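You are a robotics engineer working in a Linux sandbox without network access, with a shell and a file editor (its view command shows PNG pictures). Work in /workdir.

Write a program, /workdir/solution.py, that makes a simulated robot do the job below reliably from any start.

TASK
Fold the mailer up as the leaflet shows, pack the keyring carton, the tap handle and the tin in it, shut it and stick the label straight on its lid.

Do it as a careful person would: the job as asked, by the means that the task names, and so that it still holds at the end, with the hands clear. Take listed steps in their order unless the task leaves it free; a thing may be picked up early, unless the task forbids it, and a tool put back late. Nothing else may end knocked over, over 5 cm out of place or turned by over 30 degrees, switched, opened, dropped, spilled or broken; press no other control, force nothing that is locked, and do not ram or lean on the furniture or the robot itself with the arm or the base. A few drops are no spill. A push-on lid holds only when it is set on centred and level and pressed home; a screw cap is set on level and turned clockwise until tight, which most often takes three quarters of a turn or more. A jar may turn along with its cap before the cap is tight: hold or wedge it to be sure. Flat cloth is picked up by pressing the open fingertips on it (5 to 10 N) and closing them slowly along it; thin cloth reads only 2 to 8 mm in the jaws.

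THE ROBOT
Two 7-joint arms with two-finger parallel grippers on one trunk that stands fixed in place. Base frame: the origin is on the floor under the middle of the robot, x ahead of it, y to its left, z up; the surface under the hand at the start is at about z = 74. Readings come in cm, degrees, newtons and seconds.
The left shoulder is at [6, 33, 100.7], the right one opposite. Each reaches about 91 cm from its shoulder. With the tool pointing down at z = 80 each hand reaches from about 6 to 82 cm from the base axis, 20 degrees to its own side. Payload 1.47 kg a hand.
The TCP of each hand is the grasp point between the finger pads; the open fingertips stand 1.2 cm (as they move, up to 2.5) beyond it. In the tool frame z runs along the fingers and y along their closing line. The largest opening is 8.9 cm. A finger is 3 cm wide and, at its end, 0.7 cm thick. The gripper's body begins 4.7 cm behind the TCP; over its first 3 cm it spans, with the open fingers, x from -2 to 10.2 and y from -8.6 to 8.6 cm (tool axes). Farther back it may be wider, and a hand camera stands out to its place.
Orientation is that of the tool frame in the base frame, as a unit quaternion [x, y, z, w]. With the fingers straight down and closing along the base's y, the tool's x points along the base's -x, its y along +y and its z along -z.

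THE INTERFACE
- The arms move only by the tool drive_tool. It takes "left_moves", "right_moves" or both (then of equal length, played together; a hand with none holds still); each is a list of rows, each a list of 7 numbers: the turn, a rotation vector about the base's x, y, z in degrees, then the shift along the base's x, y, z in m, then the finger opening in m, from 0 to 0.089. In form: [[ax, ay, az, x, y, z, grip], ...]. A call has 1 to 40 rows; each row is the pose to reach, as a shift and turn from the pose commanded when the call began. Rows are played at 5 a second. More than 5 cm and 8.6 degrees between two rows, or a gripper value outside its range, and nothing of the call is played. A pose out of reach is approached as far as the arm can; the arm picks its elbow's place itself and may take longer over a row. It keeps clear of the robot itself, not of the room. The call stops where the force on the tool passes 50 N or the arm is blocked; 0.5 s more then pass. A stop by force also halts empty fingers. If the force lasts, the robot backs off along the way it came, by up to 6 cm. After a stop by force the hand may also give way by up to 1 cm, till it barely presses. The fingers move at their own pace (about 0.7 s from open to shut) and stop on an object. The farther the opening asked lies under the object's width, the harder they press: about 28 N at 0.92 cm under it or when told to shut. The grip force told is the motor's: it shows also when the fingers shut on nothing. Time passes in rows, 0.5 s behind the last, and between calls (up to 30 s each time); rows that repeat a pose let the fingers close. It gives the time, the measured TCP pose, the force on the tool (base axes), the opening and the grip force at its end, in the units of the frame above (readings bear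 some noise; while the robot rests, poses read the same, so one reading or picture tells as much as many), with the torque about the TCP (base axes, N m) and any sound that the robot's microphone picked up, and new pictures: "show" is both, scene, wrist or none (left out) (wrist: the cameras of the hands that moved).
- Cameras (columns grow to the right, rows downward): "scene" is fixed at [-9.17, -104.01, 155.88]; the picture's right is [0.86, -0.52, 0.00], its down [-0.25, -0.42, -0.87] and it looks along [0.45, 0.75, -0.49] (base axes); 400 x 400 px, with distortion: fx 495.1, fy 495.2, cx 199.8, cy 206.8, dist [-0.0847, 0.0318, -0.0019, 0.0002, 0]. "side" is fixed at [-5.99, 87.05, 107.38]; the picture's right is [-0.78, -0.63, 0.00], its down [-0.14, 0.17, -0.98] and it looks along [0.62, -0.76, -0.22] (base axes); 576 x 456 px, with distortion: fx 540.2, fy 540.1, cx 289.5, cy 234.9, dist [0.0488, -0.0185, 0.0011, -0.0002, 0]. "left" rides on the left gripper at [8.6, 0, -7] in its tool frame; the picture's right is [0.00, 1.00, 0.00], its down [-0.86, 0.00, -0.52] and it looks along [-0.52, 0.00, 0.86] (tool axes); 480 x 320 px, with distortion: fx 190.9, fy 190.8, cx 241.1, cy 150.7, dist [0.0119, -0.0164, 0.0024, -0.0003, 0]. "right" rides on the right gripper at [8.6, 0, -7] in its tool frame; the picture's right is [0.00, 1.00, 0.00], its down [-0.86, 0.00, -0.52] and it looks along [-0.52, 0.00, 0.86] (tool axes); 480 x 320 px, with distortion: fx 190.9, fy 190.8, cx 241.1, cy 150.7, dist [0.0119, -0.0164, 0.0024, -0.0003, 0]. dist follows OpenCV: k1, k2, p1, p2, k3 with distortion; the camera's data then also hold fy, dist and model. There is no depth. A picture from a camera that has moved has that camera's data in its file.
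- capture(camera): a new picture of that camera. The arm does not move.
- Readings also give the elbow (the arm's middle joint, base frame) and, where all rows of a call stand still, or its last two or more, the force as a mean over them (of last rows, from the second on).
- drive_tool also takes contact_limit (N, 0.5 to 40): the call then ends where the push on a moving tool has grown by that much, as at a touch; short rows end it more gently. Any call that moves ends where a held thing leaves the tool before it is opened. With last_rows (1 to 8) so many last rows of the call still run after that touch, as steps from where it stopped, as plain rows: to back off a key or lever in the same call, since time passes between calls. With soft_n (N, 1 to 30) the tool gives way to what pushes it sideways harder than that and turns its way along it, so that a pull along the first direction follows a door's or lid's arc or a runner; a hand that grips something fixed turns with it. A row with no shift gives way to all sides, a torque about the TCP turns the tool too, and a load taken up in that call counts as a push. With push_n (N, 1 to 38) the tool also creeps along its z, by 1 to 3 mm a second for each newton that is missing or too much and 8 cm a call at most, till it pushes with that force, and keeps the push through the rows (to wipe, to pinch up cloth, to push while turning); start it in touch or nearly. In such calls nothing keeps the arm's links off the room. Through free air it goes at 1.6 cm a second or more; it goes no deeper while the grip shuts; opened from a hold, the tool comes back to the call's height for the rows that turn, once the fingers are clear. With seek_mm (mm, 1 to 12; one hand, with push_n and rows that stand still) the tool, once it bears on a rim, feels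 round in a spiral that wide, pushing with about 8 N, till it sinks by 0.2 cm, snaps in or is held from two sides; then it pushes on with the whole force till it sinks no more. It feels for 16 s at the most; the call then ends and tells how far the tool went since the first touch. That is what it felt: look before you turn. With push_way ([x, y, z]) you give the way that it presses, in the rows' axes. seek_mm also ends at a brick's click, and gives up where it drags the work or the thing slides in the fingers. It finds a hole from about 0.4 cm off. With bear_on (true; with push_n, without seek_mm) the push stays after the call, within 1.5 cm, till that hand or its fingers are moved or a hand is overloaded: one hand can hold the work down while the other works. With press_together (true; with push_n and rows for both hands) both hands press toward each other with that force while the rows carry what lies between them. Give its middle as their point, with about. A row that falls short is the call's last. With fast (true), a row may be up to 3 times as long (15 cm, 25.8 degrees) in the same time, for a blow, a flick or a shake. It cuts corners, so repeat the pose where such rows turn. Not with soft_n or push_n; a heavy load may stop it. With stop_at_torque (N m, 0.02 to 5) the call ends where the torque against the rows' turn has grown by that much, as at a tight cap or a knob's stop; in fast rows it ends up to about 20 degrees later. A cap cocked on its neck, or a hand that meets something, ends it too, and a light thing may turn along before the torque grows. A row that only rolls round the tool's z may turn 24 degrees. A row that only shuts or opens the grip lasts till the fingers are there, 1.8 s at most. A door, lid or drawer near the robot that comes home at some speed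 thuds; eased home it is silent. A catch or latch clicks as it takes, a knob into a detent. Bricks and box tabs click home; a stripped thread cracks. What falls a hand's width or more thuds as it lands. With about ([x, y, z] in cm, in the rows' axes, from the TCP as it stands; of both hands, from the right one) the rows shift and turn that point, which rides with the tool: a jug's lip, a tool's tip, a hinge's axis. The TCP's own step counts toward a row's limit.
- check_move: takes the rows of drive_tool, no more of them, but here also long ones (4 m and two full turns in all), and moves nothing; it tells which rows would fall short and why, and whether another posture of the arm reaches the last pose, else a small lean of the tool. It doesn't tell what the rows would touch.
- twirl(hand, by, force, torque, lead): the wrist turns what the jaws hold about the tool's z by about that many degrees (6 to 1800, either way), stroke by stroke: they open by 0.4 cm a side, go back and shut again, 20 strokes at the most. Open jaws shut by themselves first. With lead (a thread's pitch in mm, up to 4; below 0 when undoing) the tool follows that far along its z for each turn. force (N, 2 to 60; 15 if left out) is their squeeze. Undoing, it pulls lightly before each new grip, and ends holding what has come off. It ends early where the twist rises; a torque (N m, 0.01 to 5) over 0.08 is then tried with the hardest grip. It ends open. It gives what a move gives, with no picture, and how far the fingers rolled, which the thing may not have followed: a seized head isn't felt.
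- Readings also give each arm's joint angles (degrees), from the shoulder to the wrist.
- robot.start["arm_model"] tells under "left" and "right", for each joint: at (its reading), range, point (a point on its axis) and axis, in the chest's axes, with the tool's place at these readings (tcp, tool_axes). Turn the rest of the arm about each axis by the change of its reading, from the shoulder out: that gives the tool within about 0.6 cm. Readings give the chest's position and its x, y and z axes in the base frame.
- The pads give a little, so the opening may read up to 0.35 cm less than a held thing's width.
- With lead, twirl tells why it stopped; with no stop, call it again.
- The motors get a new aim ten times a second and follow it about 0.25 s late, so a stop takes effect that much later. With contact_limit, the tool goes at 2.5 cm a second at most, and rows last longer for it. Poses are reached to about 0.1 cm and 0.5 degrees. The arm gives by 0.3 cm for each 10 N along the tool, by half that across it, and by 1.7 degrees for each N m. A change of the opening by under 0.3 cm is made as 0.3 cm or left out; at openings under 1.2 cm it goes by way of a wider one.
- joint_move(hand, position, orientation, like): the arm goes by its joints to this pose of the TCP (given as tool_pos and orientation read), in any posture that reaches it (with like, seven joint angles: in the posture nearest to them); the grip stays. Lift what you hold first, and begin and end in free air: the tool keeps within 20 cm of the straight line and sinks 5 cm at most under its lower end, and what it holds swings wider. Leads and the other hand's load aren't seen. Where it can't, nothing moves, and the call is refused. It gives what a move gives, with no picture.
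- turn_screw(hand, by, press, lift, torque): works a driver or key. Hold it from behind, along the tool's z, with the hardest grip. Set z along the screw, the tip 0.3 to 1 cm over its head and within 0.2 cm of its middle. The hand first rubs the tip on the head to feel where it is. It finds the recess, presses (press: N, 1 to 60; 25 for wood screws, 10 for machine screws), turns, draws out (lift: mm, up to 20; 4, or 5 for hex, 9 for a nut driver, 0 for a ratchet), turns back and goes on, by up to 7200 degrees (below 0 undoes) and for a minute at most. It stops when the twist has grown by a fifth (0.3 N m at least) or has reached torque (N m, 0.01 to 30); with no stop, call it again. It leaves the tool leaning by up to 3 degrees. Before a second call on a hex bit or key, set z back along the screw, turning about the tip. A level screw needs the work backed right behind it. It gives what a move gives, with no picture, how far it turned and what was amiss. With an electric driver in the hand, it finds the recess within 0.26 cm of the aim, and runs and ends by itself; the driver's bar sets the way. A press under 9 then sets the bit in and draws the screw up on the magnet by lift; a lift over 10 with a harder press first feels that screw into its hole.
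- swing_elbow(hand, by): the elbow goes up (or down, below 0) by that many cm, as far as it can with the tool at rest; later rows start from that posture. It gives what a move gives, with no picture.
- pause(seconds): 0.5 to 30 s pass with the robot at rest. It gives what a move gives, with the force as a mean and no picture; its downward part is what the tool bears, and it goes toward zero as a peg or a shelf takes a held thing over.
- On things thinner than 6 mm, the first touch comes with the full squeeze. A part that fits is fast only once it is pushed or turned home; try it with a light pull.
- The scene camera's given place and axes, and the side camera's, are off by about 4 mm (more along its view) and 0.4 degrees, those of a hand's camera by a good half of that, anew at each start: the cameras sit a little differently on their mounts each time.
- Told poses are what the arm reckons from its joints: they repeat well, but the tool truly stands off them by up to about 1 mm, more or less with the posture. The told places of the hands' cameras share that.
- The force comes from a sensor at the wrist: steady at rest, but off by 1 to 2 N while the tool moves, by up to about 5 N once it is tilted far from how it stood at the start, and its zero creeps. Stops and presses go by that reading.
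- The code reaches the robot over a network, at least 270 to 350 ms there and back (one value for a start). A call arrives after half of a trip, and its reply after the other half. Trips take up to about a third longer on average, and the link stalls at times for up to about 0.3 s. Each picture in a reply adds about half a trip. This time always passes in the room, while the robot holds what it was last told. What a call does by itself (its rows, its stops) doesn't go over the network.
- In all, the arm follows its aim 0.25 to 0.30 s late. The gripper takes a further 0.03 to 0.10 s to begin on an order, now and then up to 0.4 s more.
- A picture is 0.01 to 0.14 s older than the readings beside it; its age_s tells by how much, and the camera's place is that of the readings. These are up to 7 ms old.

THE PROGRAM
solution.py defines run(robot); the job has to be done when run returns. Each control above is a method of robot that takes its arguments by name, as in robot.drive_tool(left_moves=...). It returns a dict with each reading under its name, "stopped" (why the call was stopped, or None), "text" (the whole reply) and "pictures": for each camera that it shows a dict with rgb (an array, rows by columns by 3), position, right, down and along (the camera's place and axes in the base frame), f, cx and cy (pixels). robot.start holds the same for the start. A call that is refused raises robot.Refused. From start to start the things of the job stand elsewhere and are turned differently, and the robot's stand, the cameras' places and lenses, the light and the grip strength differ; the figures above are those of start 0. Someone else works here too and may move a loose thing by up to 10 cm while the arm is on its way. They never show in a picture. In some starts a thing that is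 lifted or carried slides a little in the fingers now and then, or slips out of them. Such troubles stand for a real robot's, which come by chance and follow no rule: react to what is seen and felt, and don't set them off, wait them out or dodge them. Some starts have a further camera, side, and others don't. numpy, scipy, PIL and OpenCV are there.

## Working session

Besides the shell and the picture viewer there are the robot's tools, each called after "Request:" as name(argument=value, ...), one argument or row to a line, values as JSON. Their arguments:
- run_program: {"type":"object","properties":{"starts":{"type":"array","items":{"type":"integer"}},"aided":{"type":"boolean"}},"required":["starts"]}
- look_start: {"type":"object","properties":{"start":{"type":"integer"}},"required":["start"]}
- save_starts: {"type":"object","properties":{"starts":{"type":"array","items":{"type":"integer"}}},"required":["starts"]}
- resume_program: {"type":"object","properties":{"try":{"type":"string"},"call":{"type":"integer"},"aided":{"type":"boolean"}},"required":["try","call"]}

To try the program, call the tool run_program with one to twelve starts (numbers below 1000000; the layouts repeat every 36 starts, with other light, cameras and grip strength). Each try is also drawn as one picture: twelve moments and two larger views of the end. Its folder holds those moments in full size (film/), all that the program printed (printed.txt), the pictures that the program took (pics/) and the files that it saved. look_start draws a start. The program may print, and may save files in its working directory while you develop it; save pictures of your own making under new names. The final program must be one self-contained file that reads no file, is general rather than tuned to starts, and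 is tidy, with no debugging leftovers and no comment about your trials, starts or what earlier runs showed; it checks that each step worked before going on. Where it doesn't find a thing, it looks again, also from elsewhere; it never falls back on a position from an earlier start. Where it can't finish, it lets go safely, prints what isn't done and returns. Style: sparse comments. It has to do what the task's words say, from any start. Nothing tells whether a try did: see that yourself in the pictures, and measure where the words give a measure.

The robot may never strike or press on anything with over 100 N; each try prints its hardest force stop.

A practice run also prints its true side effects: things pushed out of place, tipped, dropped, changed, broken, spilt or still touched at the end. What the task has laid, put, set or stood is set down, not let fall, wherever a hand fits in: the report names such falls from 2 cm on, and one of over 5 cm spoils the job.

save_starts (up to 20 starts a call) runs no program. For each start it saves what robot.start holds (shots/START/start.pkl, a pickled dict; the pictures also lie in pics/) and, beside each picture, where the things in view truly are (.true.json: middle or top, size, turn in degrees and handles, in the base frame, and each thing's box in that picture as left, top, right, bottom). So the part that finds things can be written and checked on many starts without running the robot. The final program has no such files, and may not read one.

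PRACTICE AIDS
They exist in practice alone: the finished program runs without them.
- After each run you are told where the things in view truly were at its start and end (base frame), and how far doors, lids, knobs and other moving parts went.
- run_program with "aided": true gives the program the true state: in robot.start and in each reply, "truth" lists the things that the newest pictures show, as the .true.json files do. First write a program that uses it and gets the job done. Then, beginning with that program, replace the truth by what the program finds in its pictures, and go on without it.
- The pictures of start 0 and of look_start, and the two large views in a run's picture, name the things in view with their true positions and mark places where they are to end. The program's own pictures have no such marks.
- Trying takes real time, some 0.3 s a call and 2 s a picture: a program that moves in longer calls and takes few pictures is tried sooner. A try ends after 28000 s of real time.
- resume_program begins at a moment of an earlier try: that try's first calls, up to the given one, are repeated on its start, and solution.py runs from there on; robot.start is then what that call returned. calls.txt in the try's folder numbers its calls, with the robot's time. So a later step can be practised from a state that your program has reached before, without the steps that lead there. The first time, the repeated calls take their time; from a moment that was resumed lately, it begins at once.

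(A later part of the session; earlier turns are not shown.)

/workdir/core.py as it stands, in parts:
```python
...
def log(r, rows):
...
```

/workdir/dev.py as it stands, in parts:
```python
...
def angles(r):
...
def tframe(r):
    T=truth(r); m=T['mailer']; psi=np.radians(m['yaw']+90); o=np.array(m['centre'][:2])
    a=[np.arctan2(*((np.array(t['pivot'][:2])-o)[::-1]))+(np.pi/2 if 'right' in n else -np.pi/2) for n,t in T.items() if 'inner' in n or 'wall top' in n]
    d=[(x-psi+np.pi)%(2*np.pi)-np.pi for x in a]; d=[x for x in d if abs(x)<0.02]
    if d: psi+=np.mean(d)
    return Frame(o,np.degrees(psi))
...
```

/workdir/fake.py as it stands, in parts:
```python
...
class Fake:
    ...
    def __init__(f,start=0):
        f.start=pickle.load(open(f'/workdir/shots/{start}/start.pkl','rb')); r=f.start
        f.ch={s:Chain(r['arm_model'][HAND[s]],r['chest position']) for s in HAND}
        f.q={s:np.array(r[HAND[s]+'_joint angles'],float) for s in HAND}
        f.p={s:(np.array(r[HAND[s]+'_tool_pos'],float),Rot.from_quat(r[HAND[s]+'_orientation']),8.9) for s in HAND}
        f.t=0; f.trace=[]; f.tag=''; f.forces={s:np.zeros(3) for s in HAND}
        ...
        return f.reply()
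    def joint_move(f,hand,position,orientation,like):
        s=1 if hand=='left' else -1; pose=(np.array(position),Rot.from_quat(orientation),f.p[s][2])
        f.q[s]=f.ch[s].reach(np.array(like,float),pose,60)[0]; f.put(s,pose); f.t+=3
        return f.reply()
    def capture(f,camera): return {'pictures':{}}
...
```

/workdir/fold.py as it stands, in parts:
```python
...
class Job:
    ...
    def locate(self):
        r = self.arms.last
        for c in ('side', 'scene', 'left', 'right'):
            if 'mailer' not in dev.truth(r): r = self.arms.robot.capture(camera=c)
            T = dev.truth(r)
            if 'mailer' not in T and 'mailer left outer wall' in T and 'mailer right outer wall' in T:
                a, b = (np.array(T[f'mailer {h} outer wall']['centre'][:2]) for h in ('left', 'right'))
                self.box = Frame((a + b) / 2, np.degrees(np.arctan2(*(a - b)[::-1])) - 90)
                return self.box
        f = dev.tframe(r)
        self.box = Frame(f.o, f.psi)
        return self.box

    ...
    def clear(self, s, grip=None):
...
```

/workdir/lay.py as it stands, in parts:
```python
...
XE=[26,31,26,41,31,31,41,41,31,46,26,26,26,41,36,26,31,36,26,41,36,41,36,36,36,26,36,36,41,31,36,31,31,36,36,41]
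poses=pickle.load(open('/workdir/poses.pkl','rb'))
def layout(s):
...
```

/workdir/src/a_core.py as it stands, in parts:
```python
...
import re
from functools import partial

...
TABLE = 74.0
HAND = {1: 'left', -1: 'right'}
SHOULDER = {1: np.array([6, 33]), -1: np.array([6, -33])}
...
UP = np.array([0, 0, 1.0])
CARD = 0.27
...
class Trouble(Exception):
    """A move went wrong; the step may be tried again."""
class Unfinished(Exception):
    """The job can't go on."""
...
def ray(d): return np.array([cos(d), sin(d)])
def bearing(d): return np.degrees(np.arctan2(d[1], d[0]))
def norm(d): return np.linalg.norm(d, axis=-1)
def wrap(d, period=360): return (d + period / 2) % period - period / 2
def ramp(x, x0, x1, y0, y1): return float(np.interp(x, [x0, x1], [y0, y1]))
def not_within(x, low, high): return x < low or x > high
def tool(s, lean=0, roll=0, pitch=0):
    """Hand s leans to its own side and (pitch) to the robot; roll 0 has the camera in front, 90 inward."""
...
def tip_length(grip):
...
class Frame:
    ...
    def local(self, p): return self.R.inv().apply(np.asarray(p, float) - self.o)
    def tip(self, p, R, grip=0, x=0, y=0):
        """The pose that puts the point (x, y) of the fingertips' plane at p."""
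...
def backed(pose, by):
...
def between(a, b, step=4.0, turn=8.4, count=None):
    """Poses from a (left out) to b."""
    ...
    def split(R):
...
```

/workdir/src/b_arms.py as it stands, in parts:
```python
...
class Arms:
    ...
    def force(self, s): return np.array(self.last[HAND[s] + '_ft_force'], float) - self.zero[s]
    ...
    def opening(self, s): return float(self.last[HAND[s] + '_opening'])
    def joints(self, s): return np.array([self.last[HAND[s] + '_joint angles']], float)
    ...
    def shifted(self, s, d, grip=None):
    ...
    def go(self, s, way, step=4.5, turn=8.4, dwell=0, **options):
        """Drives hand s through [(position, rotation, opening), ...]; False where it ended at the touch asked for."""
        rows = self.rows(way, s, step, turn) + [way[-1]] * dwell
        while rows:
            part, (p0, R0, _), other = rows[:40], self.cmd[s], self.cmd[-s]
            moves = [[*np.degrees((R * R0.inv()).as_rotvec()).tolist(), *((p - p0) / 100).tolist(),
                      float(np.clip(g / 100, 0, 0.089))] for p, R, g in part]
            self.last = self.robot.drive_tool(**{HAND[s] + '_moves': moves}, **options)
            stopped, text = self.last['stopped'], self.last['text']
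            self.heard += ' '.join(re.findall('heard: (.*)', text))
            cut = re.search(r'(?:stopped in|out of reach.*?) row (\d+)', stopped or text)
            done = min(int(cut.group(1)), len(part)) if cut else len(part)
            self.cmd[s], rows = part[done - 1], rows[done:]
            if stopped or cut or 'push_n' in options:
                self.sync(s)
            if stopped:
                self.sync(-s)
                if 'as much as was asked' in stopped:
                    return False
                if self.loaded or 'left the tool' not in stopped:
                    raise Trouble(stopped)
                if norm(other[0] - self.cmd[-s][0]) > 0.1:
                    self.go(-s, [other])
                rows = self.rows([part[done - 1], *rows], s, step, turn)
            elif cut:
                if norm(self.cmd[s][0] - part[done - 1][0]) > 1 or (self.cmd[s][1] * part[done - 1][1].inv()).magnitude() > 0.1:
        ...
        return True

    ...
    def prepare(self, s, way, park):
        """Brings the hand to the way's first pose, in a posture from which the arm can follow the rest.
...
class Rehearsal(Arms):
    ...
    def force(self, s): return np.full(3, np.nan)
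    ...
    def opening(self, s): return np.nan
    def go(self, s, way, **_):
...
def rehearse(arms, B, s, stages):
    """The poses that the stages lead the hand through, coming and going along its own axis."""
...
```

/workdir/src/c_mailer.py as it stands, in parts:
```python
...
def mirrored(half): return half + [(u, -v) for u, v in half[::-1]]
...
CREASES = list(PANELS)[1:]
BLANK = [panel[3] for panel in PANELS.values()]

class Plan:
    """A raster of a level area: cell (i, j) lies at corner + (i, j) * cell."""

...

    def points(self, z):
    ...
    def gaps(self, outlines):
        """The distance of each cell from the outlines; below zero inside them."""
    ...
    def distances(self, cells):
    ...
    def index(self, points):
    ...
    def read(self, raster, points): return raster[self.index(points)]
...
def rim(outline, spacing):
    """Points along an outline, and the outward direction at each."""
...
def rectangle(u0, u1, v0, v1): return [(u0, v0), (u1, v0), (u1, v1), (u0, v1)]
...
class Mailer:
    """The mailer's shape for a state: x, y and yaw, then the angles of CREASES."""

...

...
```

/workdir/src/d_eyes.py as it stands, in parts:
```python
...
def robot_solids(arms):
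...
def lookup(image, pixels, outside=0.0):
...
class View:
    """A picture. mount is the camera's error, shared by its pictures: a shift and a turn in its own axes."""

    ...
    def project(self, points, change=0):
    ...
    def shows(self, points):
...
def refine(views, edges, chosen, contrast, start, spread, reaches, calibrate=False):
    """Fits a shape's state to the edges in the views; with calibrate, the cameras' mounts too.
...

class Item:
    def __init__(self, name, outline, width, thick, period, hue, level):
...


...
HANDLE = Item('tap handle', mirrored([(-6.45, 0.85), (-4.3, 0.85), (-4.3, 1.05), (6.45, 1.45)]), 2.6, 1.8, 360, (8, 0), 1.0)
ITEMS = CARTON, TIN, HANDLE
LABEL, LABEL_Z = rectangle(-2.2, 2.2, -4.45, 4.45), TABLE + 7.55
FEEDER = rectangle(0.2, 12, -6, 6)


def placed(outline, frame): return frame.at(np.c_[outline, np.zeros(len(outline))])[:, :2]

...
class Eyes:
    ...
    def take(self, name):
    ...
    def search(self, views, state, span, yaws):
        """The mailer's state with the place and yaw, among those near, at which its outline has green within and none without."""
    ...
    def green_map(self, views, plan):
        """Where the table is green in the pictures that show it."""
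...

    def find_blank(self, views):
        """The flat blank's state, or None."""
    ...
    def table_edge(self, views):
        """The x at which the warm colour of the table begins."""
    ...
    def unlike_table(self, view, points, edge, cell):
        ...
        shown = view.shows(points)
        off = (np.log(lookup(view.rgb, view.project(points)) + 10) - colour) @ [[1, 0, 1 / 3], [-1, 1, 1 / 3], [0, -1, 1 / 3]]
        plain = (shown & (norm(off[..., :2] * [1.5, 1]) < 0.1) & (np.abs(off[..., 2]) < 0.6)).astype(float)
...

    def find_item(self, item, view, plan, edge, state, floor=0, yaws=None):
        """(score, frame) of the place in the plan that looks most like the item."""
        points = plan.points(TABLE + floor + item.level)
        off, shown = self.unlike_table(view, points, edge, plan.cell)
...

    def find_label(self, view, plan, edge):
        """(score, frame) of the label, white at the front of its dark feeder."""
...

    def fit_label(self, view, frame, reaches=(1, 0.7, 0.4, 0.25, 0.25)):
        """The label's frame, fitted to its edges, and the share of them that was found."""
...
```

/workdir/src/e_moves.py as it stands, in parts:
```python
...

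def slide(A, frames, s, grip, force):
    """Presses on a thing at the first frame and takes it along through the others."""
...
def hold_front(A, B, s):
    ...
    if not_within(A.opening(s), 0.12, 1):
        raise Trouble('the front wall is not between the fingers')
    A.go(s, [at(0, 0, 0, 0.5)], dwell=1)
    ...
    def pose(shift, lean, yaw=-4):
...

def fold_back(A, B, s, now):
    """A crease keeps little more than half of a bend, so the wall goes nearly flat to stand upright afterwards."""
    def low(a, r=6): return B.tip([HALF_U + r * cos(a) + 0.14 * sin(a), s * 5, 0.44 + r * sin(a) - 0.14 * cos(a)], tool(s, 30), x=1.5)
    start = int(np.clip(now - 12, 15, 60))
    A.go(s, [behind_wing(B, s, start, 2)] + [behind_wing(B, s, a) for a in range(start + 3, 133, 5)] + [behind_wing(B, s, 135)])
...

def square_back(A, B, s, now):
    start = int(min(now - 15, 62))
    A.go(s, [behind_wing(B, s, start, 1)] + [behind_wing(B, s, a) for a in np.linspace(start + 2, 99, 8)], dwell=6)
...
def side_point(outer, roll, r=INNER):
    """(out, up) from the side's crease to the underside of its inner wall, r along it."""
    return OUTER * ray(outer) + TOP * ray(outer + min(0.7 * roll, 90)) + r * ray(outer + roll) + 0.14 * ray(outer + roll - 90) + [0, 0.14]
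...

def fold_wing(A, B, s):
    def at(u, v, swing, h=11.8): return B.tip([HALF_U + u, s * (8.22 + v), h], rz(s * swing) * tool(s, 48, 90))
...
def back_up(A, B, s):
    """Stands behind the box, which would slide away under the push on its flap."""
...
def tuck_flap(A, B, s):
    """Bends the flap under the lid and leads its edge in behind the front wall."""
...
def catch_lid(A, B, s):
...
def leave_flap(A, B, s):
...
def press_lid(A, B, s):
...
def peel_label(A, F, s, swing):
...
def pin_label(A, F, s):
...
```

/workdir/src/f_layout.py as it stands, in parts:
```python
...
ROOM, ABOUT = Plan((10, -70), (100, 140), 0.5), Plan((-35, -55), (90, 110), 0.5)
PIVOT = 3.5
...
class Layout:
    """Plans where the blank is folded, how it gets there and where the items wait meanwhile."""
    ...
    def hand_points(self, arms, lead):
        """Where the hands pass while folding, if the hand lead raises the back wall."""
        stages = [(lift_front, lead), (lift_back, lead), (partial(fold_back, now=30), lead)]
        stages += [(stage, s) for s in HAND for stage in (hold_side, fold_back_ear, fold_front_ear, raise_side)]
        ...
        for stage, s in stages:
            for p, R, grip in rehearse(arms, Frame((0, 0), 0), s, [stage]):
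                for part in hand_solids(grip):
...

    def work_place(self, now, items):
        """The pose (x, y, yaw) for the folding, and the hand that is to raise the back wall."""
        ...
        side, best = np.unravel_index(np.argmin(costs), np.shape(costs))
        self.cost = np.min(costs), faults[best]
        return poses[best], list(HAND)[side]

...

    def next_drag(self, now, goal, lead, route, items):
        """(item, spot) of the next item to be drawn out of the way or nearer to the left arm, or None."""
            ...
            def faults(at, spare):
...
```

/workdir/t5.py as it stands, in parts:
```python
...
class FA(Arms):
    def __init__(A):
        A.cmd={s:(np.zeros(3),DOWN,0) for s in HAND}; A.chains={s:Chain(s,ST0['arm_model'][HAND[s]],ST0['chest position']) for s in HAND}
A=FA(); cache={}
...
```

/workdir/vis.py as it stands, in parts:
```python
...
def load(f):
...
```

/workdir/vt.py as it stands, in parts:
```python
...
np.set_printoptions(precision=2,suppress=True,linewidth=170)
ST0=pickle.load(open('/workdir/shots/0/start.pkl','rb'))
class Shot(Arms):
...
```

View /tmp/m.png

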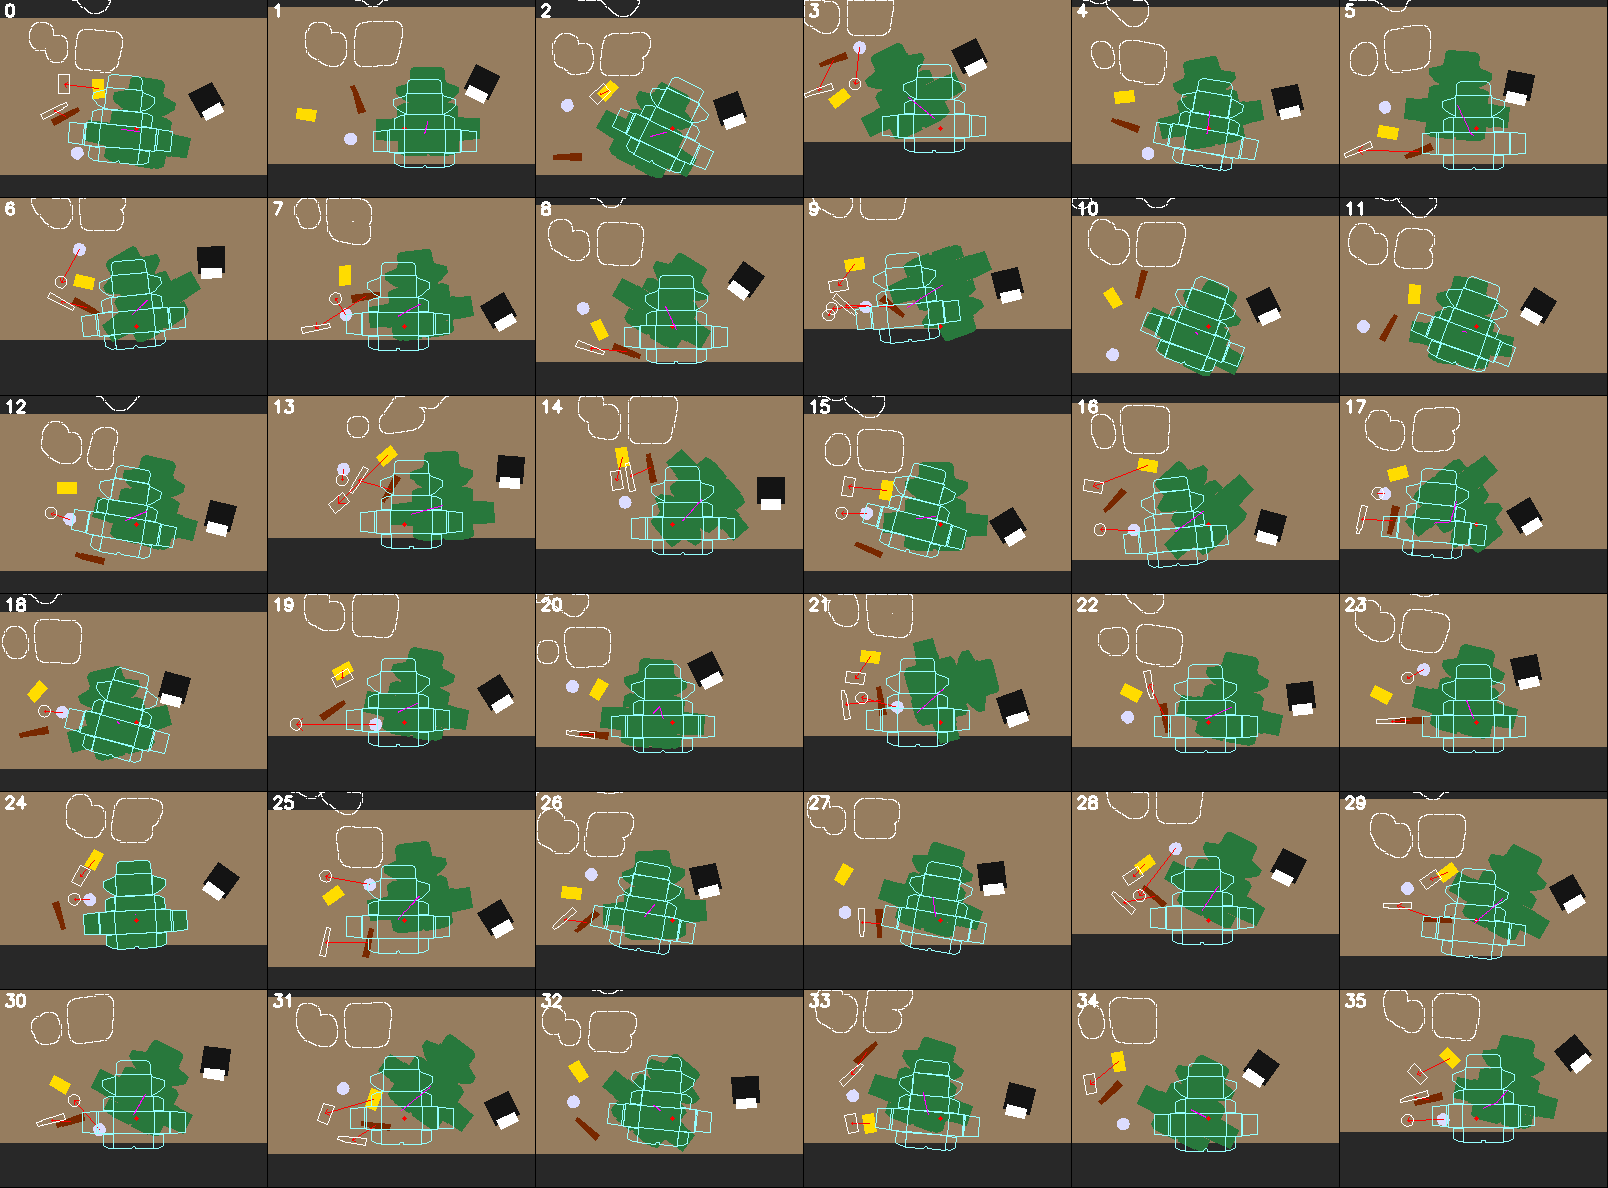

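```bash
cd /workdir
python3 - <<'E'
p='/workdir/src/c_mailer.py'; t=open(p).read()
t=t.replace('''class Plan:
''','''class Box(Frame):
    """The mailer's frame and the angles of its creases, from its state: x, y and yaw, then the angles of CREASES."""

    def __init__(self, state):
        super().__init__(state[:2], state[2])
        self.angles = dict(zip(CREASES, state[3:]))


class Plan:
''')
t=t.replace('''"""The mailer's shape for a state: x, y and yaw, then the angles of CREASES."""''','''"""The mailer's shape in a given state."""''')
open(p,'w').write(t)
p='/workdir/src/e_moves.py'; t=open(p).read()
t=t.replace("def fold_back(A, B, s, now):","def fold_back(A, B, s):").replace("int(np.clip(now - 12, 15, 60))","int(np.clip(B.angles['back'] - 12, 15, 60))")
t=t.replace("def square_back(A, B, s, now):","def square_back(A, B, s):").replace("int(min(now - 15, 62))","min(B.angles['back'] - 15, 62)")
t=t.replace("def slide(A, frames, s, grip, force):","def slide(A, frames, s, grip, force):")
t=t.replace('''def fold_wing(A, B, s):''','''def over_item(F, item, h, grip):
    return F.tip([0, 0, h + 0.6], tool(1, 0, 0, item.pitch), item.width)[:2] + (item.width + grip,)


def pick_up(A, F, s, item):
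    A.go(s, [over_item(F, item, 6, 2), over_item(F, item, 2, 2)])
    if not A.go(s, [over_item(F, item, 0, 2)], step=0.7, contact_limit=6):
        raise Trouble(f'a finger came down on something by the {item.name}')
    A.go(s, [over_item(F, item, 0, 0.3), over_item(F, item, 0, -1)], dwell=3)
    if not_within(A.opening(s) - item.width, -0.6, 0.5):
        raise Trouble(f'the {item.name} is not between the fingers')
    A.loaded = True
    A.go(s, [over_item(F, item, 2.5, -1)], step=1.3)


def bring(A, B, s, item, F):
    """Carries the item low over the table to the box's side, and turns it as it is to lie."""
    u, v, _ = B.local(F.o)
    stops = [Frame(B.at([min(u, 16), max(v, 28), 0]), F.yaw), Frame(B.at([0, 28, 0]), F.yaw), Frame(B.at([0, 28, 0]), B.yaw + item.turn)]
    A.go(s, [over_item(G, item, 2.5, -1) for G in stops], step=2.5, turn=7)


def stow(A, B, s, item, floor, slid=(0, 0)):
    """Lifts the item over the wall and sets it down on what lies in the box."""
    R = tool(s, 0, item.turn, item.pitch or 14)

    def at(u, v, h, grip=-1): return B.tip([item.u + u - slid[0], v - slid[1], h + 0.6], R, item.width)[:2] + (item.width + grip,)
    A.go(s, [at(-3, 18, 2.8), at(-3, 18, 7.9), at(-0.7, 0, 7.9)], step=2.5)
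    for u in (0, 0.6, -0.6):
        A.go(s, [at(u - 0.3, 0, 7.5)])
        A.go(s, [at(u, 0, 5.5), at(u, 0, floor - 0.8)], step=0.6, contact_limit=4)
        if not A.pose(s)[0][2] > at(u, 0, floor + 0.9)[0][2]:
            break
        A.go(s, [at(u - 0.3, 0, 7.9)])
    else:
        A.go(s, [at(-3, 18, 7.9), at(-3, 18, 2.8), at(0, 28, 2.8)], step=2.5)
        raise Trouble(f'the {item.name} does not go down into the box')
    A.loaded = False
    A.go(s, [A.shifted(s, 0, item.width + 0.5)], dwell=2)
    A.go(s, [at(u - 0.8, 0, floor + 6, 0.5), at(u - 2, 0, floor + 11, 0.5)])


def put_back(A, F, s, item):
    A.go(s, [over_item(F, item, 2.5, -1)], step=2.5)
    A.go(s, [over_item(F, item, -0.5, -1)], step=0.6, contact_limit=4)
    A.loaded = False
    A.go(s, [A.shifted(s, 0, item.width + 2)], dwell=2)


def fold_wing(A, B, s):''')
open(p,'w').write(t)
p='/workdir/src/f_layout.py'; t=open(p).read()
t=t.replace("(partial(fold_back, now=30), lead)","(fold_back, lead)").replace("rehearse(arms, Frame((0, 0), 0), s, [stage])","rehearse(arms, Box(np.zeros(3 + len(CREASES))), s, [stage])")
t=t.replace("        self.cost = np.min(costs), faults[best]\n","")
open(p,'w').write(t)
p='/workdir/src/d_eyes.py'; t=open(p).read()
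a=t.index("class Item:"); b=t.index("ITEMS = CARTON")
t=t[:a]+'''@dataclass(eq=False)
class Item:
    name: str
    outline: list
    width: float
    thick: float
    period: int  # the turn after which it looks the same
    hue: tuple
    pitch: int  # of the hand that holds it
    u: float  # its place and turn in the box
    turn: int


CARTON = Item('keyring carton', rectangle(-4.25, 4.25, -2.5, 2.5), 5.0, 1.7, 180, (0, 3), 8, 0.45, 0)
TIN = Item('tin', [2.7 * ray(a) for a in range(0, 360, 15)], 5.4, 1.8, 0, (-6, -3), 8, -0.3, 0)
HANDLE = Item('tap handle', mirrored([(-6.45, 0.85), (-4.3, 0.85), (-4.3, 1.05), (6.45, 1.45)]), 2.6, 1.8, 360, (8, 0), 0, -0.5, 90)
'''+t[b:]
t=t.replace("plan.points(TABLE + floor + item.level)","plan.points(TABLE + floor + 1.1)")
t=t.replace("def placed(outline, frame)","def around(point, radius, cell): return Plan(point[:2] - radius, (2 * radius, 2 * radius), cell)\ndef placed(outline, frame)")
t=t.replace('''    def find_label(self''','''    def fit_item(self, item, view, frame):
        """The item's frame, fitted to its silhouette, and the share of that which was found."""
        flat, outward = rim(item.outline, 0.35)

        def edges(state, eye):
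            F = Frame(state[:2], state[2], frame.o[2])
            points, out = F.at(np.c_[flat, np.zeros(len(flat))]), F.R.apply(np.c_[outward, np.zeros(len(flat))])
            high = np.sum((eye - points) * out, 1) < 0
            return points + np.where(high, item.thick, 0)[:, None] * UP, np.cross(UP, out), out
        start = np.r_[frame.o[:2], frame.yaw]
        points, _, out = edges(start, view.eye)
        ring = (points + 1.2 * out)[view.shows(points + 1.2 * out)]
        if len(ring) < 10:
            return frame, 0
        logs = np.log(view.rgb + 10)
        off = (logs - np.median(lookup(logs, view.project(ring)), 0)) @ HUES
        odd = np.minimum(np.maximum(norm(off[..., :2] * [1.5, 1]) / 0.12, off[..., 2] / 0.2), 2).astype(np.float32)
        state, _, found = refine([view], edges, lambda *_: True, lambda _: (25 * odd, odd), start, np.array([1.5, 1.5, 15 * bool(item.period)]), (1, 0.7, 0.5, 0.3, 0.3))
        return Frame(state[:2], state[2], frame.o[2]), found

    def find_leaflet(self, view, plan, known):
        """The distance from the leaflet, which shows by the green of its pictures."""
        green = self.green_map([view], plan) & (plan.gaps(known) > 2.5)
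        return plan.distances(cv2.morphologyEx(green.astype(np.uint8), cv2.MORPH_OPEN, np.ones((4, 4))) > 0) - 4

    def find_label(self''')
t=t.replace(" - colour) @ [[1, 0, 1 / 3], [-1, 1, 1 / 3], [0, -1, 1 / 3]]"," - colour) @ HUES")
t=t.replace("FEEDER = rectangle(0.2, 12, -6, 6)\n","FEEDER = rectangle(0.2, 12, -6, 6)\nHUES = np.array([[1, 0, 1 / 3], [-1, 1, 1 / 3], [0, -1, 1 / 3]])\n")
open(p,'w').write(t)
E
sed -i 's/^from functools import partial/from dataclasses import dataclass\nfrom functools import partial/; /^import copy$/d' src/a_core.py
cat > src/g_job.py <<'E'
from f_layout import *


def tip_of(pose): return pose[0] + pose[1].apply([0, 0, tip_length(pose[2])])
def turned(pose, like): return Frame((0, 0), 0, 0).tip(tip_of(pose), like[1], like[2])


def overhead(s, point, h=20):
    """A pose from which the hand's camera sees the point, past the fingers."""
    away = point[:2] - SHOULDER[s]
    return backed(Frame(point, bearing(away) / 2, point[2]).tip([0, 0, 0], tool(s, 0, 90, ramp(norm(away), 52, 78, 0, 32))), h)


class Job:
    def __init__(self, robot):
        self.arms = Arms(robot)
        self.eyes = Eyes(self.arms)
        self.state, self.items, self.label, self.edge = None, {}, None, None
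        self.holds, self.folding = dict.fromkeys(HAND), False

    @property
    def box(self): return Box(self.state)

    # Moving

    def home(self, s):
        if self.folding:
            return Frame(self.state[:2], np.clip(wrap(self.state[2]), -25, 25)).tip([-7, 18 * s, 22], tool(s, 30, 90))
        return np.array([52, 26 * s, TABLE + 38]), tool(s, 38, 90), 0

    def travel(self, s, way):
        x, y, _ = self.arms.cmd[s][0]
        self.arms.prepare(s, way, np.array([np.clip(x, 35, 50), s * max(s * y, 24), TABLE + 36]))

    def ready(self, s, B, *stages):
        """Turns the hand where it stands, in a posture that suits the stages."""
        way = rehearse(self.arms, B, s, stages)
        first = turned(self.arms.cmd[s], way[0])
        self.travel(s, [first, *between(first, way[0]), *way])
        return way[0]

    def begin(self, s, B, *stages):
        self.arms.go(s, [self.ready(s, B, *stages)])

    def go_home(self, s):
        A, home = self.arms, self.home(s)
        if self.folding:
            A.go(s, [turned(home, A.cmd[s])])
        self.travel(s, [home])

    def finish(self, s):
        self.arms.go(s, [backed(self.arms.cmd[s], 8)])
        self.go_home(s)

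    def work(self, s, *stages, frame=None):
        B = frame or self.box
        self.begin(s, B, *stages)
        for stage in stages:
            stage(self.arms, B, s)
        self.finish(s)

    def hold(self, s, stage):
        B = self.box
        if self.holds[s]:
            held, at = self.holds[s]
            if held is stage and norm(at.o - B.o) < 0.7 and abs(at.yaw - B.yaw) < 4:
                return
            self.let_go(s)
        self.begin(s, B, stage)
        stage(self.arms, B, s)
        self.holds[s] = stage, B

    def let_go(self, s):
        A, self.holds[s] = self.arms, None
        if norm(tip_of(A.cmd[s]) - tip_of(self.home(s))) > 6 and A.cmd[s][0][2] < TABLE + 30:
            if A.cmd[s][2] < A.opening(s) - 0.1:
                A.go(s, [A.shifted(s, 0, min(A.opening(s) + 2.5, 8.9))], dwell=2)
            A.go(s, [A.shifted(s, 1.5 * UP)])
            A.go(s, [backed(A.cmd[s], 8)])
        self.go_home(s)

    def free_hands(self):
        self.arms.loaded = False
        for s in sorted(HAND, key=lambda s: bool(self.holds[s])):
            for _ in range(3):
                try:
                    self.let_go(s)
                    break
                except Trouble as trouble:
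                    print(f'Drawing back: {trouble}')

    def attempt(self, action, *arguments):
        try:
            action(*arguments)
            return True
        except (Trouble, self.arms.robot.Refused) as trouble:
            print(f'Trouble: {trouble}')
            self.free_hands()
            return False

    # Looking

    def survey(self):
        A, E = self.arms, self.eyes
        for x, y in ((52, 24), (42, 36), (60, 20)):
            for s in sorted(HAND, key=lambda s: s * A.cmd[s][0][1]):
                self.travel(s, [(np.array([x, y * s, TABLE + 38]), tool(s, 0, 90), 0)])
            views = [E.take(name) for name in HAND.values()]
            for s in HAND:
                self.go_home(s)
            views += [E.take(name) for name in HAND.values()]
            self.state, self.edge = E.find_blank([E.take('scene')] + views), E.table_edge(views)
            if self.state is not None:
                break
        else:
            raise Unfinished("the mailer wasn't found")
        table = Plan((self.edge, -65), (55, 130), 0.4)
        self.label = max((E.find_label(view, table, self.edge) for view in views[1::2]), key=lambda found: found[0])
        self.label = self.label[1] if self.label[0] > 0.9 else self.seek_label()
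        for item in ITEMS:
            score, F = max((E.find_item(item, view, table, self.edge, self.state) for view in views[::2]), key=lambda found: found[0])
            self.items[item] = F
            if score < 0.45:
                self.seek(item)
        known = [placed(outline, self.box) for outline in BLANK] + [placed(item.outline, F) for item, F in self.items.items()]
        return Layout(A, self.edge, self.label, E.find_leaflet(views[0], ROOM, known))

    def lookouts(self, s, last, z):
        """Looks from over the place where a thing was last, then from elsewhere: yields each view with the area to search."""
        places = [(x, y * s, z) for y in (30, 45, 12) for x in (self.edge + 12, self.edge + 30)]
        for k, place in enumerate(([last.o] if last else []) + places):
            near = last and not k
            self.travel(s, [overhead(s, np.array(place), 20 if near else 30)])
            yield self.eyes.take(HAND[s]), around(np.array(place), 15 if near else 24, 0.25 if near else 0.35)

    def seek(self, item):
        for _ in range(2):
            for k, (view, plan) in enumerate(self.lookouts(1, self.items[item], TABLE)):
                score, F = self.eyes.find_item(item, view, plan, self.edge, self.state)
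                if score > 0.45:
                    close = k == 0 and norm(F.o - self.items[item].o) < 6
                    self.items[item], found = self.eyes.fit_item(item, view, F)
                    if close:
                        return self.items[item]
                    break
        raise Unfinished(f"the {item.name} wasn't found")

    def seek_label(self):
        for _ in range(2):
            last = self.label if isinstance(self.label, Frame) else None
            for k, (view, plan) in enumerate(self.lookouts(-1, last, LABEL_Z)):
                score, F = self.eyes.find_label(view, plan, self.edge)
                if score > 0.9:
                    self.label, found = self.eyes.fit_label(view, F)
                    if last and k == 0 and norm(F.o - last.o) < 6:
                        return self.label
                    break
        raise Unfinished("the label wasn't found")

    def look(self, expected=None):
        views = [self.eyes.take(name) for name in HAND.values()]
        self.state = self.eyes.track(views, self.state, expected or {})

    # Making room

    def drag(self, item, spot):
        F = self.items[item]
        frames = [Frame(place, 0, TABLE + item.thick) for place in (F.o, spot)]
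        self.begin(1, frames, partial(slide, grip=0, force=8))
        slide(self.arms, frames, 1, 0, 8)
        self.items[item] = Frame(spot, F.yaw)
        self.arms.go(1, [backed(self.arms.cmd[1], 14)])

    def shove(self, route):
        """Slides the blank along the route, as far as one stroke goes."""
        frames = [Frame(pose[:2], pose[2], TABLE + CARD) for pose in route if abs(pose[2] - route[0, 2]) <= 62]
        s = min(HAND, key=lambda s: max(norm(F.o[:2] - SHOULDER[s]) for F in frames))
        self.work(s, partial(slide, grip=6, force=15), frame=frames)
        self.state[:3] = *frames[-1].at([-PIVOT, 0, 0])[:2], frames[-1].yaw

    def make_room(self):
        layout = self.survey()
        (goal, lead), drags = layout.work_place(self.state[:3], self.items), 0
        for _ in range(18):
            route = layout.route(self.state[:3], goal, self.items)
            drag = layout.next_drag(self.state[:3], goal, lead, route, self.items) if drags < 7 else None
            if drag:
                drags += 1
                self.attempt(self.drag, *drag)
                self.seek(drag[0])
            elif norm(route[-1, :2] - route[0, :2]) > 0.9 or abs(route[-1, 2] - route[0, 2]) > 3.5:
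                self.go_home(1)
                self.attempt(self.shove, route)
                self.find_blank()
            else:
                self.state[2] = wrap(self.state[2])
                return lead
        raise Unfinished("the mailer couldn't be brought within reach")

    def find_blank(self):
        state = self.eyes.find_blank([self.eyes.take(name) for name in HAND.values()])
        if state is None:
            self.survey()
        else:
            self.state = state

    # Folding

    def held_work(self, s, holder, *stages):
        if self.holds[s]:
            self.let_go(s)
        self.hold(-s, holder)
        self.work(s, *stages)

    def bend(self, s, holder, stage, crease, usual, enough):
        """Works on a crease until it rests at a large enough angle."""
        for _ in range(4):
            self.attempt(self.held_work, s, holder, stage)
            self.look({crease: usual})
            if self.box.angles[crease] >= enough:
                return
        if self.box.angles[crease] < 0.8 * enough:
            raise Unfinished(f"the crease {crease} doesn't stay bent")

    def side(self, s):
        shut = {('outer', s): 90, ('top', s): 90, ('inner', s): 90, 'front': 90, 'back': 90, ('front ear', s): 90, ('back ear', s): 90}
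        for _ in range(4):
            self.arms.heard = ''
            self.attempt(self.held_work, s, hold_front, raise_side, close_side, seat_side)
            self.look(shut)
            if 'click' in self.arms.heard:
                return
        raise Unfinished(f"the {HAND[s]} side wall doesn't lock")

    def fold_tray(self, lead):
        self.folding = True
        for s in HAND:
            self.travel(s, [self.home(s)])
        self.find_blank()
        self.bend(lead, hold_base, lift_front, 'front', 29, 20)
        self.bend(lead, hold_base, lift_back, 'back', 35, 22)
        self.bend(lead, hold_side, fold_back, 'back', 92, 80)
        for s in (lead, -lead):
            self.bend(s, hold_side, fold_back_ear, ('back ear', s), 92, 78)
        self.bend(-lead, hold_side, square_back, 'back', 90, 82)
        self.bend(-lead, hold_side, fold_front, 'front', 73, 60)
        for s in (-lead, lead):
            self.bend(s, hold_front, fold_front_ear, ('front ear', s), 95, 80)
            self.side(s)
        self.free_hands()

    # Packing

    def carry_in(self, item, floor):
        A, B, F = self.arms, self.box, self.items[item]
        turns = [wrap(F.yaw + a - B.yaw - item.turn) for a in (0, 180)] if item.period else [0, 30, -30, 60, -60, 90]
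        others = np.array([G.o for other, G in self.items.items() if other is not item]).reshape(-1, 3)

        def stages(F): return lambda A, _, s: pick_up(A, F, s, item), partial(bring, item=item, F=F), partial(stow, item=item, floor=floor)

        def merit(F):
            near = min([9, *(norm(others - F.at([0, v, 0])).min(initial=9) for v in (-4, 4))])
            return min(A.room(1, rehearse(A, B, 1, stages(F))), 12) - 0.02 * abs(F.yaw - B.yaw - item.turn) + near
        F = max((Frame(F.o, B.yaw + item.turn + turn) for turn in turns), key=merit)
        self.begin(1, B, *stages(F))
        try:
            pick_up(A, F, 1, item)
            bring(A, B, 1, item, F)
            stow(A, B, 1, item, floor, self.slid(item))
        except Trouble:
            if A.loaded and A.opening(1) > item.width - 0.6 and abs(B.local(A.cmd[1][0])[1]) > 14:
                put_back(A, F, 1, item)
            raise
        self.finish(1)

    def slid(self, item):
        """How far the held item lies off the fingers' middle, along u and v."""
        B, view = self.box, self.eyes.take('left')
        held = Frame(B.at([0, 28, 0]), B.yaw + item.turn)
        yaws = (held.yaw, held.yaw + 180)
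        _, F = self.eyes.find_item(item, view, around(held.o, 9, 0.2), self.edge, self.state, 2.5, yaws)
        along = held.local(self.eyes.fit_item(item, view, F)[0].o)[0]
        if abs(along) > 1.2:
            raise Trouble(f'the {item.name} lies off centre in the fingers')
        return along * ray(item.turn)

    def pack(self):
        floor = CARD
        for item in ITEMS:
            for _ in range(5):
                self.seek(item)
                if self.attempt(self.carry_in, item, floor):
                    break
            else:
                raise Unfinished(f"the {item.name} couldn't be packed")
            floor += item.thick
            del self.items[item]
            self.look()

    # Shutting

    def room_for(self, s, *stages, frame=None):
        return min(self.arms.room(s, rehearse(self.arms, frame or self.box, s, stages)), 10)

    def close_lid(self, s):
        A, B = self.arms, self.box
        self.begin(-s, B, back_up, catch_lid, press_lid)
        back_up(A, B, -s)
        self.begin(s, B, tuck_flap, leave_flap)
        tuck_flap(A, B, s)
        catch_lid(A, B, -s)
        leave_flap(A, B, s)
        press_lid(A, B, -s)
        for hand in (s, -s):
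            self.finish(hand)

    def shut(self):
        for s in HAND:
            self.bend(s, hold_wall, fold_wing, ('wing', s), 96, 84)
        self.bend(max((-1, 1), key=lambda s: self.room_for(s, fold_flap)), hold_wall, fold_flap, 'flap', 44, 30)
        self.free_hands()
        for _ in range(3):
            self.look()
            s = max((-1, 1), key=lambda s: min(self.room_for(s, tuck_flap, leave_flap), self.room_for(-s, back_up, catch_lid, press_lid)))
            self.attempt(self.close_lid, s)
            self.look({'lid': 91, 'flap': 90})
            if self.box.angles['lid'] > 85:
                return
        raise Unfinished("the lid doesn't stay shut")

    # Labelling

    def label_place(self, turn=0):
        B = Frame(self.state[:2], self.state[2] + turn)
        return Frame(B.at([0.2, -1.9, 0]), B.yaw, TABLE + 7)

    def label_stages(self, swing):
        return lambda A, _, s: peel_label(A, self.label, s, swing), partial(lay_label, swing=swing), partial(leave_label, swing=swing)

    def label_grasp(self):
        """The swing of the hand about the label's corner, and the turn of the box, with which the arm can do it."""
        best = -np.inf, 0, 0
        for turn in (0, 20, 40, 60):
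            for swing in (30, 15, 45, 0, 60, 75, 88):
                room = self.room_for(-1, *self.label_stages(swing), frame=self.label_place(turn))
                best = max(best, (room, swing, turn), key=lambda choice: choice[0])
                if room >= 7:
                    return swing, turn
        return best[1:]

    def turn_box(self, turn):
        frames = [Frame(self.state[:2], self.state[2] + a, TABLE + 7) for a in (0, turn / 2, turn)]
        self.work(1, partial(slide, grip=7, force=14), frame=frames)
        self.state[2] += turn

    def stick_label(self, swing):
        A, F = self.arms, self.label_place()
        stages = self.label_stages(swing)
        pin = self.ready(1, F, pin_label)
        self.begin(-1, F, *stages)
        for stage in stages[:2]:
            stage(A, F, -1)
        A.go(1, [pin])
        pin_label(A, F, 1)
        stages[2](A, F, -1)
        self.finish(-1)
        self.let_go(1)

    def put_label(self):
        for _ in range(3):
            self.seek_label()
            for _ in range(3):
                swing, turn = self.label_grasp()
                if not turn:
                    break
                self.go_home(-1)
                self.attempt(self.turn_box, turn)
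                self.look()
            self.attempt(self.stick_label, swing)
            self.look()
            if self.label_on_lid():
                self.attempt(lambda: self.work(-1, smooth_label, frame=self.label_place()))
                return
        raise Unfinished("the label isn't on the lid")

    def label_on_lid(self):
        goal = self.label_place()
        F, found = self.eyes.fit_label(self.eyes.take('right'), goal, (2, 1.5, 1, 0.6, 0.3, 0.3))
        return found > 0.4


def run(robot):
    job = Job(robot)
    steps = [('folding the mailer', lambda: job.fold_tray(job.make_room())), ('packing', job.pack),
             ('shutting the lid', job.shut), ('labelling', job.put_label)]
    for k, (_, step) in enumerate(steps):
        try:
            step()
        except (Unfinished, Trouble, robot.Refused) as reason:
            job.free_hands()
            print(f"Stopped, because {reason}. Not done: {', '.join(name for name, _ in steps[k:])}.")
            return
    print('The mailer is packed, shut and labelled.')
E
cat > build.py <<'E'
import sys,glob,re
parts=[re.sub(r'^from [a-z]_\w+ import \*\n','',open(f).read(),flags=re.M).strip('\n') for f in sorted(glob.glob('/workdir/src/[a-z]_*.py'))]
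text='\n\n\n'.join(parts)+'\n'
if len(sys.argv)>1: text+='\n\n'+f'DEV={dict(a.split("=") for a in sys.argv[2:])!r}\n'+open('/workdir/devtail.py').read()
open('/workdir/solution.py','w').write(text); compile(text,'solution.py','exec'); print(len(text.split('\n')),'lines')
E
cat > devtail.py <<'E'
import pickle, sys, traceback, time
_print=print
LOG=open('log.txt','a',buffering=1); SHOTS=[]; T={}; JOB=[]
def print(*a): _print(f"{JOB[0].arms.last['clock']:.0f}" if JOB else '',*a,file=LOG)
def shout(*a): print(*a); _print(*a)
NAMES={'front':'front wall','back':'back wall','lid':'lid','flap':'tuck flap'}
for _s in HAND:
    for _k,_n in (('outer','outer wall'),('top','wall top'),('inner','inner wall'),('front ear','front ear'),('back ear','back ear'),('wing','lid wing')): NAMES[_k,_s]=f'{HAND[_s]} {_n}'
def short(c): return ''.join(w[0] for w in NAMES[c].split()).upper()
def truth_of(r):
    t=r.get('truth') or []
    if isinstance(t,dict): t=t.get('things',t)
    return {x['name']:x for x in t}
def _take(self,name):
    A=self.arms; r=A.robot.capture(camera=name); pic=r['pictures'][name]; T.update(truth_of(r))
    d=dict(name=name,pic=pic,truth=truth_of(r),q={s:A.joints(s) for s in HAND},pose={s:(A.pose(s)[0],A.pose(s)[1].as_quat(),A.opening(s)) for s in HAND},
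           tag=' '.join(f.name for f in traceback.extract_stack()[-3:-1]),clock=A.last['clock'],state=None if JOB[0].state is None else JOB[0].state.copy())
    SHOTS.append(d)
    with open('shots.pkl','ab') as f: pickle.dump(d,f)
    return View(name,pic,self.mounts.setdefault(name,np.zeros(6)),robot_solids(A))
Eyes.take=_take
def true_state(state):
    st=state.copy(); known=[]
    for k,c in enumerate(CREASES):
        if 'mailer '+NAMES[c] in T: st[3+k]=T['mailer '+NAMES[c]]['now']; known.append(c)
    l,r,m=T.get('mailer left outer wall'),T.get('mailer right outer wall'),T.get('mailer')
    if l and r:
        a,b=np.array(l['pivot'][:2]),np.array(r['pivot'][:2]); st[:2]=(a+b)/2; st[2]+=wrap(bearing(a-b)-90-st[2])
    elif m: st[:2]=m['centre'][:2]; st[2]+=wrap(m['yaw']+90-st[2],180)
    if l or r or m: known.append('pose')
    return st,known
def note(*a):
    with open('shots.pkl','ab') as f: pickle.dump(a,f)
def _look(self,expected=None):
    T.clear(); expected=expected or {}; before=self.state.copy(); n=len(SHOTS); t0=time.process_time()
    if DEV.get('look','1')=='1':
        for name in ['left','right']: self.eyes.take(name)
        for c,a in expected.items(): self.state[3+CREASES.index(c)]=a
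    else: LOOK(self,expected)
    t0=time.process_time()-t0
    if T or DEV.get('pics'):
        for name in self.eyes.fixed:
            if name not in [d['name'] for d in SHOTS[n:]]: self.eyes.take(name)
    st,known=true_state(self.state); note('look',before,expected,st,known,self.state.copy())
    if DEV.get('look','1')=='1': self.state=st
    out=[f'{short(c)}={self.state[3+k]:.0f}'+('?' if c not in known and T else f'({st[3+k]:.0f})' if abs(st[3+k]-self.state[3+k])>4 else '') for k,c in enumerate(CREASES) if c in expected or abs(st[3+k]-before[3+k])>4 or abs(st[3+k]-self.state[3+k])>8]
    e=self.state[:3]-st[:3]
    print('LOOK @%.1f,%.1f,%.0f'%tuple(self.state[:3]),*(['err %.1f,%.1f,%.1f'%tuple(e)] if norm(e*[1,1,.2])>.15 else []),*(['tilt',T['mailer']['tilt']] if T.get('mailer',{}).get('tilt') else []),*out,*([f'cpu{t0:.0f}'] if t0>4 else []))
LOOK=Job.look; Job.look=_look
def watch(cls,name,after):
    f=getattr(cls,name)
    def g(self,*a,**k):
        r=f(self,*a,**k); o=after(self,r,*a,**k); return r if o is None else o
    setattr(cls,name,g)
def off(F,name,period,add=0):
    t=T.get(name)
    return f"off {F.o[0]-t['centre'][0]:.1f},{F.o[1]-t['centre'][1]:.1f},{wrap(F.yaw-t['yaw']-add,period or 1):.0f}" if t and F else ''
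def _item(self,r,item,*a,**k):
    print(' ',sys._getframe(1).f_locals['f'].__name__,item.name,*(f'{x:.2f}' if not isinstance(x,Frame) else '@%.1f,%.1f,%.0f %s'%(*x.o[:2],x.yaw,off(x,item.name,item.period)) for x in r))
    t=T.get(item.name)
    if t and DEV.get('items','1')=='1':
        F=[x for x in r if isinstance(x,Frame)][0]; G=Frame(t['centre'],t['yaw'],F.o[2])
        return (G,1) if r[0] is F else (1,G)
watch(Eyes,'find_item',_item); watch(Eyes,'fit_item',_item)
def _label(self,r,*a,**k): print('  label',*(f'{x:.2f}' if not isinstance(x,Frame) else '@%.1f,%.1f,%.0f %s'%(*x.o[:2],x.yaw,off(x,'label',180,90)) for x in r if x is not None))
watch(Eyes,'find_label',_label); watch(Eyes,'fit_label',_label)
def _blank(self,r,*a):
    print('BLANK',None if r is None else np.round(r[:3],1).tolist(),*([] if r is None or not T else ['err',np.round(r[:3]-true_state(r)[0][:3],1).tolist()]))
watch(Eyes,'find_blank',_blank)
watch(Layout,'work_place',lambda self,r,*a: print('GOAL',r[0].tolist(),r[1],'edge',self.edge))
watch(Layout,'next_drag',lambda self,r,*a: r and print('DRAG',r[0].name,r[1].tolist()))
watch(Job,'label_grasp',lambda self,r: print('GRASP',r))
GO=Arms.go; TRACE=[]
def _go(self,s,way,*a,**k):
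    f=sys._getframe(1); who=f.f_code.co_name; heard=self.heard
    if who in ('pry','press'): who=f.f_back.f_code.co_name
    try: return GO(self,s,way,*a,**k)
    finally:
        if who in STAGES:
            F=(JOB[0].box.R.inv().apply(self.force(s)) if JOB[0].state is not None else self.force(s))
            if not TRACE or TRACE[0]!=(who,s): flush(); TRACE.append((who,s))
            TRACE.append(','.join(f'{v:.0f}' for v in F).replace('-0','0')+('*' if self.heard!=heard else '')+(f'g{self.opening(s):.1f}' if abs(self.opening(s)-self.cmd[s][2])>0.25 else ''))
            if DEV.get('snap') and who in DEV['snap'].split(','):
                for name in JOB[0].eyes.fixed[-1:]+[HAND[-s]]:
                    keep=dict(T); T.clear(); JOB[0].eyes.take(name); st,known=true_state(JOB[0].state); T.clear(); T.update(keep)
                    TRACE.append('['+' '.join(f'{short(c)}{st[3+k]:.0f}' for k,c in enumerate(CREASES) if c in known and abs(st[3+k]-JOB[0].state[3+k])>4)+']')
        else: flush()
def flush():
    if TRACE: print(' ',TRACE[0][0],'LR'[TRACE[0][1]<0],*TRACE[1:]); TRACE.clear()
Arms.go=_go
STAGES={n for n,f in list(globals().items()) if callable(f) and getattr(f,'__code__',None) and f.__code__.co_varnames[:1]==('A',)}
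class Spy:
    def __init__(self,robot): self.r=robot; self.start=robot.start; self.Refused=robot.Refused
    def __getattr__(self,n): return getattr(self.r,n)
    def joint_move(self,**k):
        try: r=self.r.joint_move(**k); print('  joint_move',k['hand'],r['stopped'] or ''); return r
        except self.Refused as e: print('  joint_move refused',str(e)[:100]); raise
    def drive_tool(self,**k):
        r=self.r.drive_tool(**k)
        if r['stopped'] and 'as much as was asked' not in r['stopped']: flush(); print('  STOP',r['stopped'][:150])
        for l in r['text'].split('\n'):
            if 'out of reach' in l: flush(); print('  SHORT',l[:150],{h:r[h+'_joint angles'] for h in HAND.values() if h+'_moves' in k})
        return r
INIT=Job.__init__
def _init(self,robot): INIT(self,robot); JOB.append(self)
Job.__init__=_init
RUN=run
def run(robot):
    if 'arm_model' not in robot.start: robot.start['arm_model']=pickle.load(open('/workdir/shots/0/start.pkl','rb'))['arm_model']
    try:
        if 'resume' in DEV: exec(open('/workdir/'+DEV['resume']).read(),globals(),{'robot':Spy(robot)})
        else: RUN(Spy(robot))
    except Exception: print(traceback.format_exc())
    flush(); LOG.close(); _print(open('log.txt').read().strip().split('\n')[-1][:200])
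E
python3 build.py dev && cat fake.py | head -50
```

```text
1671 lines
import pickle, core
from core import *
core.log=lambda *a: None
class Fake:
    class Refused(Exception): pass
    def __init__(f,start=0):
        f.start=pickle.load(open(f'/workdir/shots/{start}/start.pkl','rb')); r=f.start
        f.ch={s:Chain(r['arm_model'][HAND[s]],r['chest position']) for s in HAND}
        f.q={s:np.array(r[HAND[s]+'_joint angles'],float) for s in HAND}
        f.p={s:(np.array(r[HAND[s]+'_tool_pos'],float),Rot.from_quat(r[HAND[s]+'_orientation']),8.9) for s in HAND}
        f.t=0; f.trace=[]; f.tag=''; f.forces={s:np.zeros(3) for s in HAND}
    def reply(f):
        r={'stopped':None,'text':'','clock':f.t,'pictures':{}}
        for s,h in HAND.items():
            r.update({h+'_tool_pos':f.p[s][0],h+'_orientation':f.p[s][1].as_quat(),h+'_opening':f.p[s][2],h+'_ft_force':f.forces[s],h+'_joint angles':f.q[s]})
        return r
    def put(f,s,pose):
        c=f.ch[s]; q0=f.q[s]; q,ok=c.reach(q0,pose); f.q[s]=q; f.p[s]=pose
        room=np.minimum(q-c.limits[:,0],c.limits[:,1]-q)
        f.trace.append(dict(tag=f.tag,s=s,pose=pose,q=q,ok=ok,room=room.min(),j=int(room.argmin())+1,dq=np.abs(q-q0).max(),other=f.q[-s],otherpose=f.p[-s]))
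    def drive_tool(f,left_moves=None,right_moves=None,push_n=None,push_way=None,**kw):
        ways={s:w for s,w in ((1,left_moves),(-1,right_moves)) if w}; P=dict(f.p)
        for k in range(len(next(iter(ways.values())))):
            for s,w in ways.items():
                r=w[k]; extra=np.array(push_way)*0.8 if push_n else 0
                f.put(s,(P[s][0]+np.array(r[3:6])*100+extra,Rot.from_rotvec(np.radians(r[:3]))*P[s][1],r[6]*100))
            f.t+=0.2
        f.t+=0.9
        return f.reply()
    def joint_move(f,hand,position,orientation,like):
        s=1 if hand=='left' else -1; pose=(np.array(position),Rot.from_quat(orientation),f.p[s][2])
        f.q[s]=f.ch[s].reach(np.array(like,float),pose,60)[0]; f.put(s,pose); f.t+=3
        return f.reply()
    def capture(f,camera): return {'pictures':{}}
    def pause(f,seconds): f.t+=seconds; return f.reply()
```

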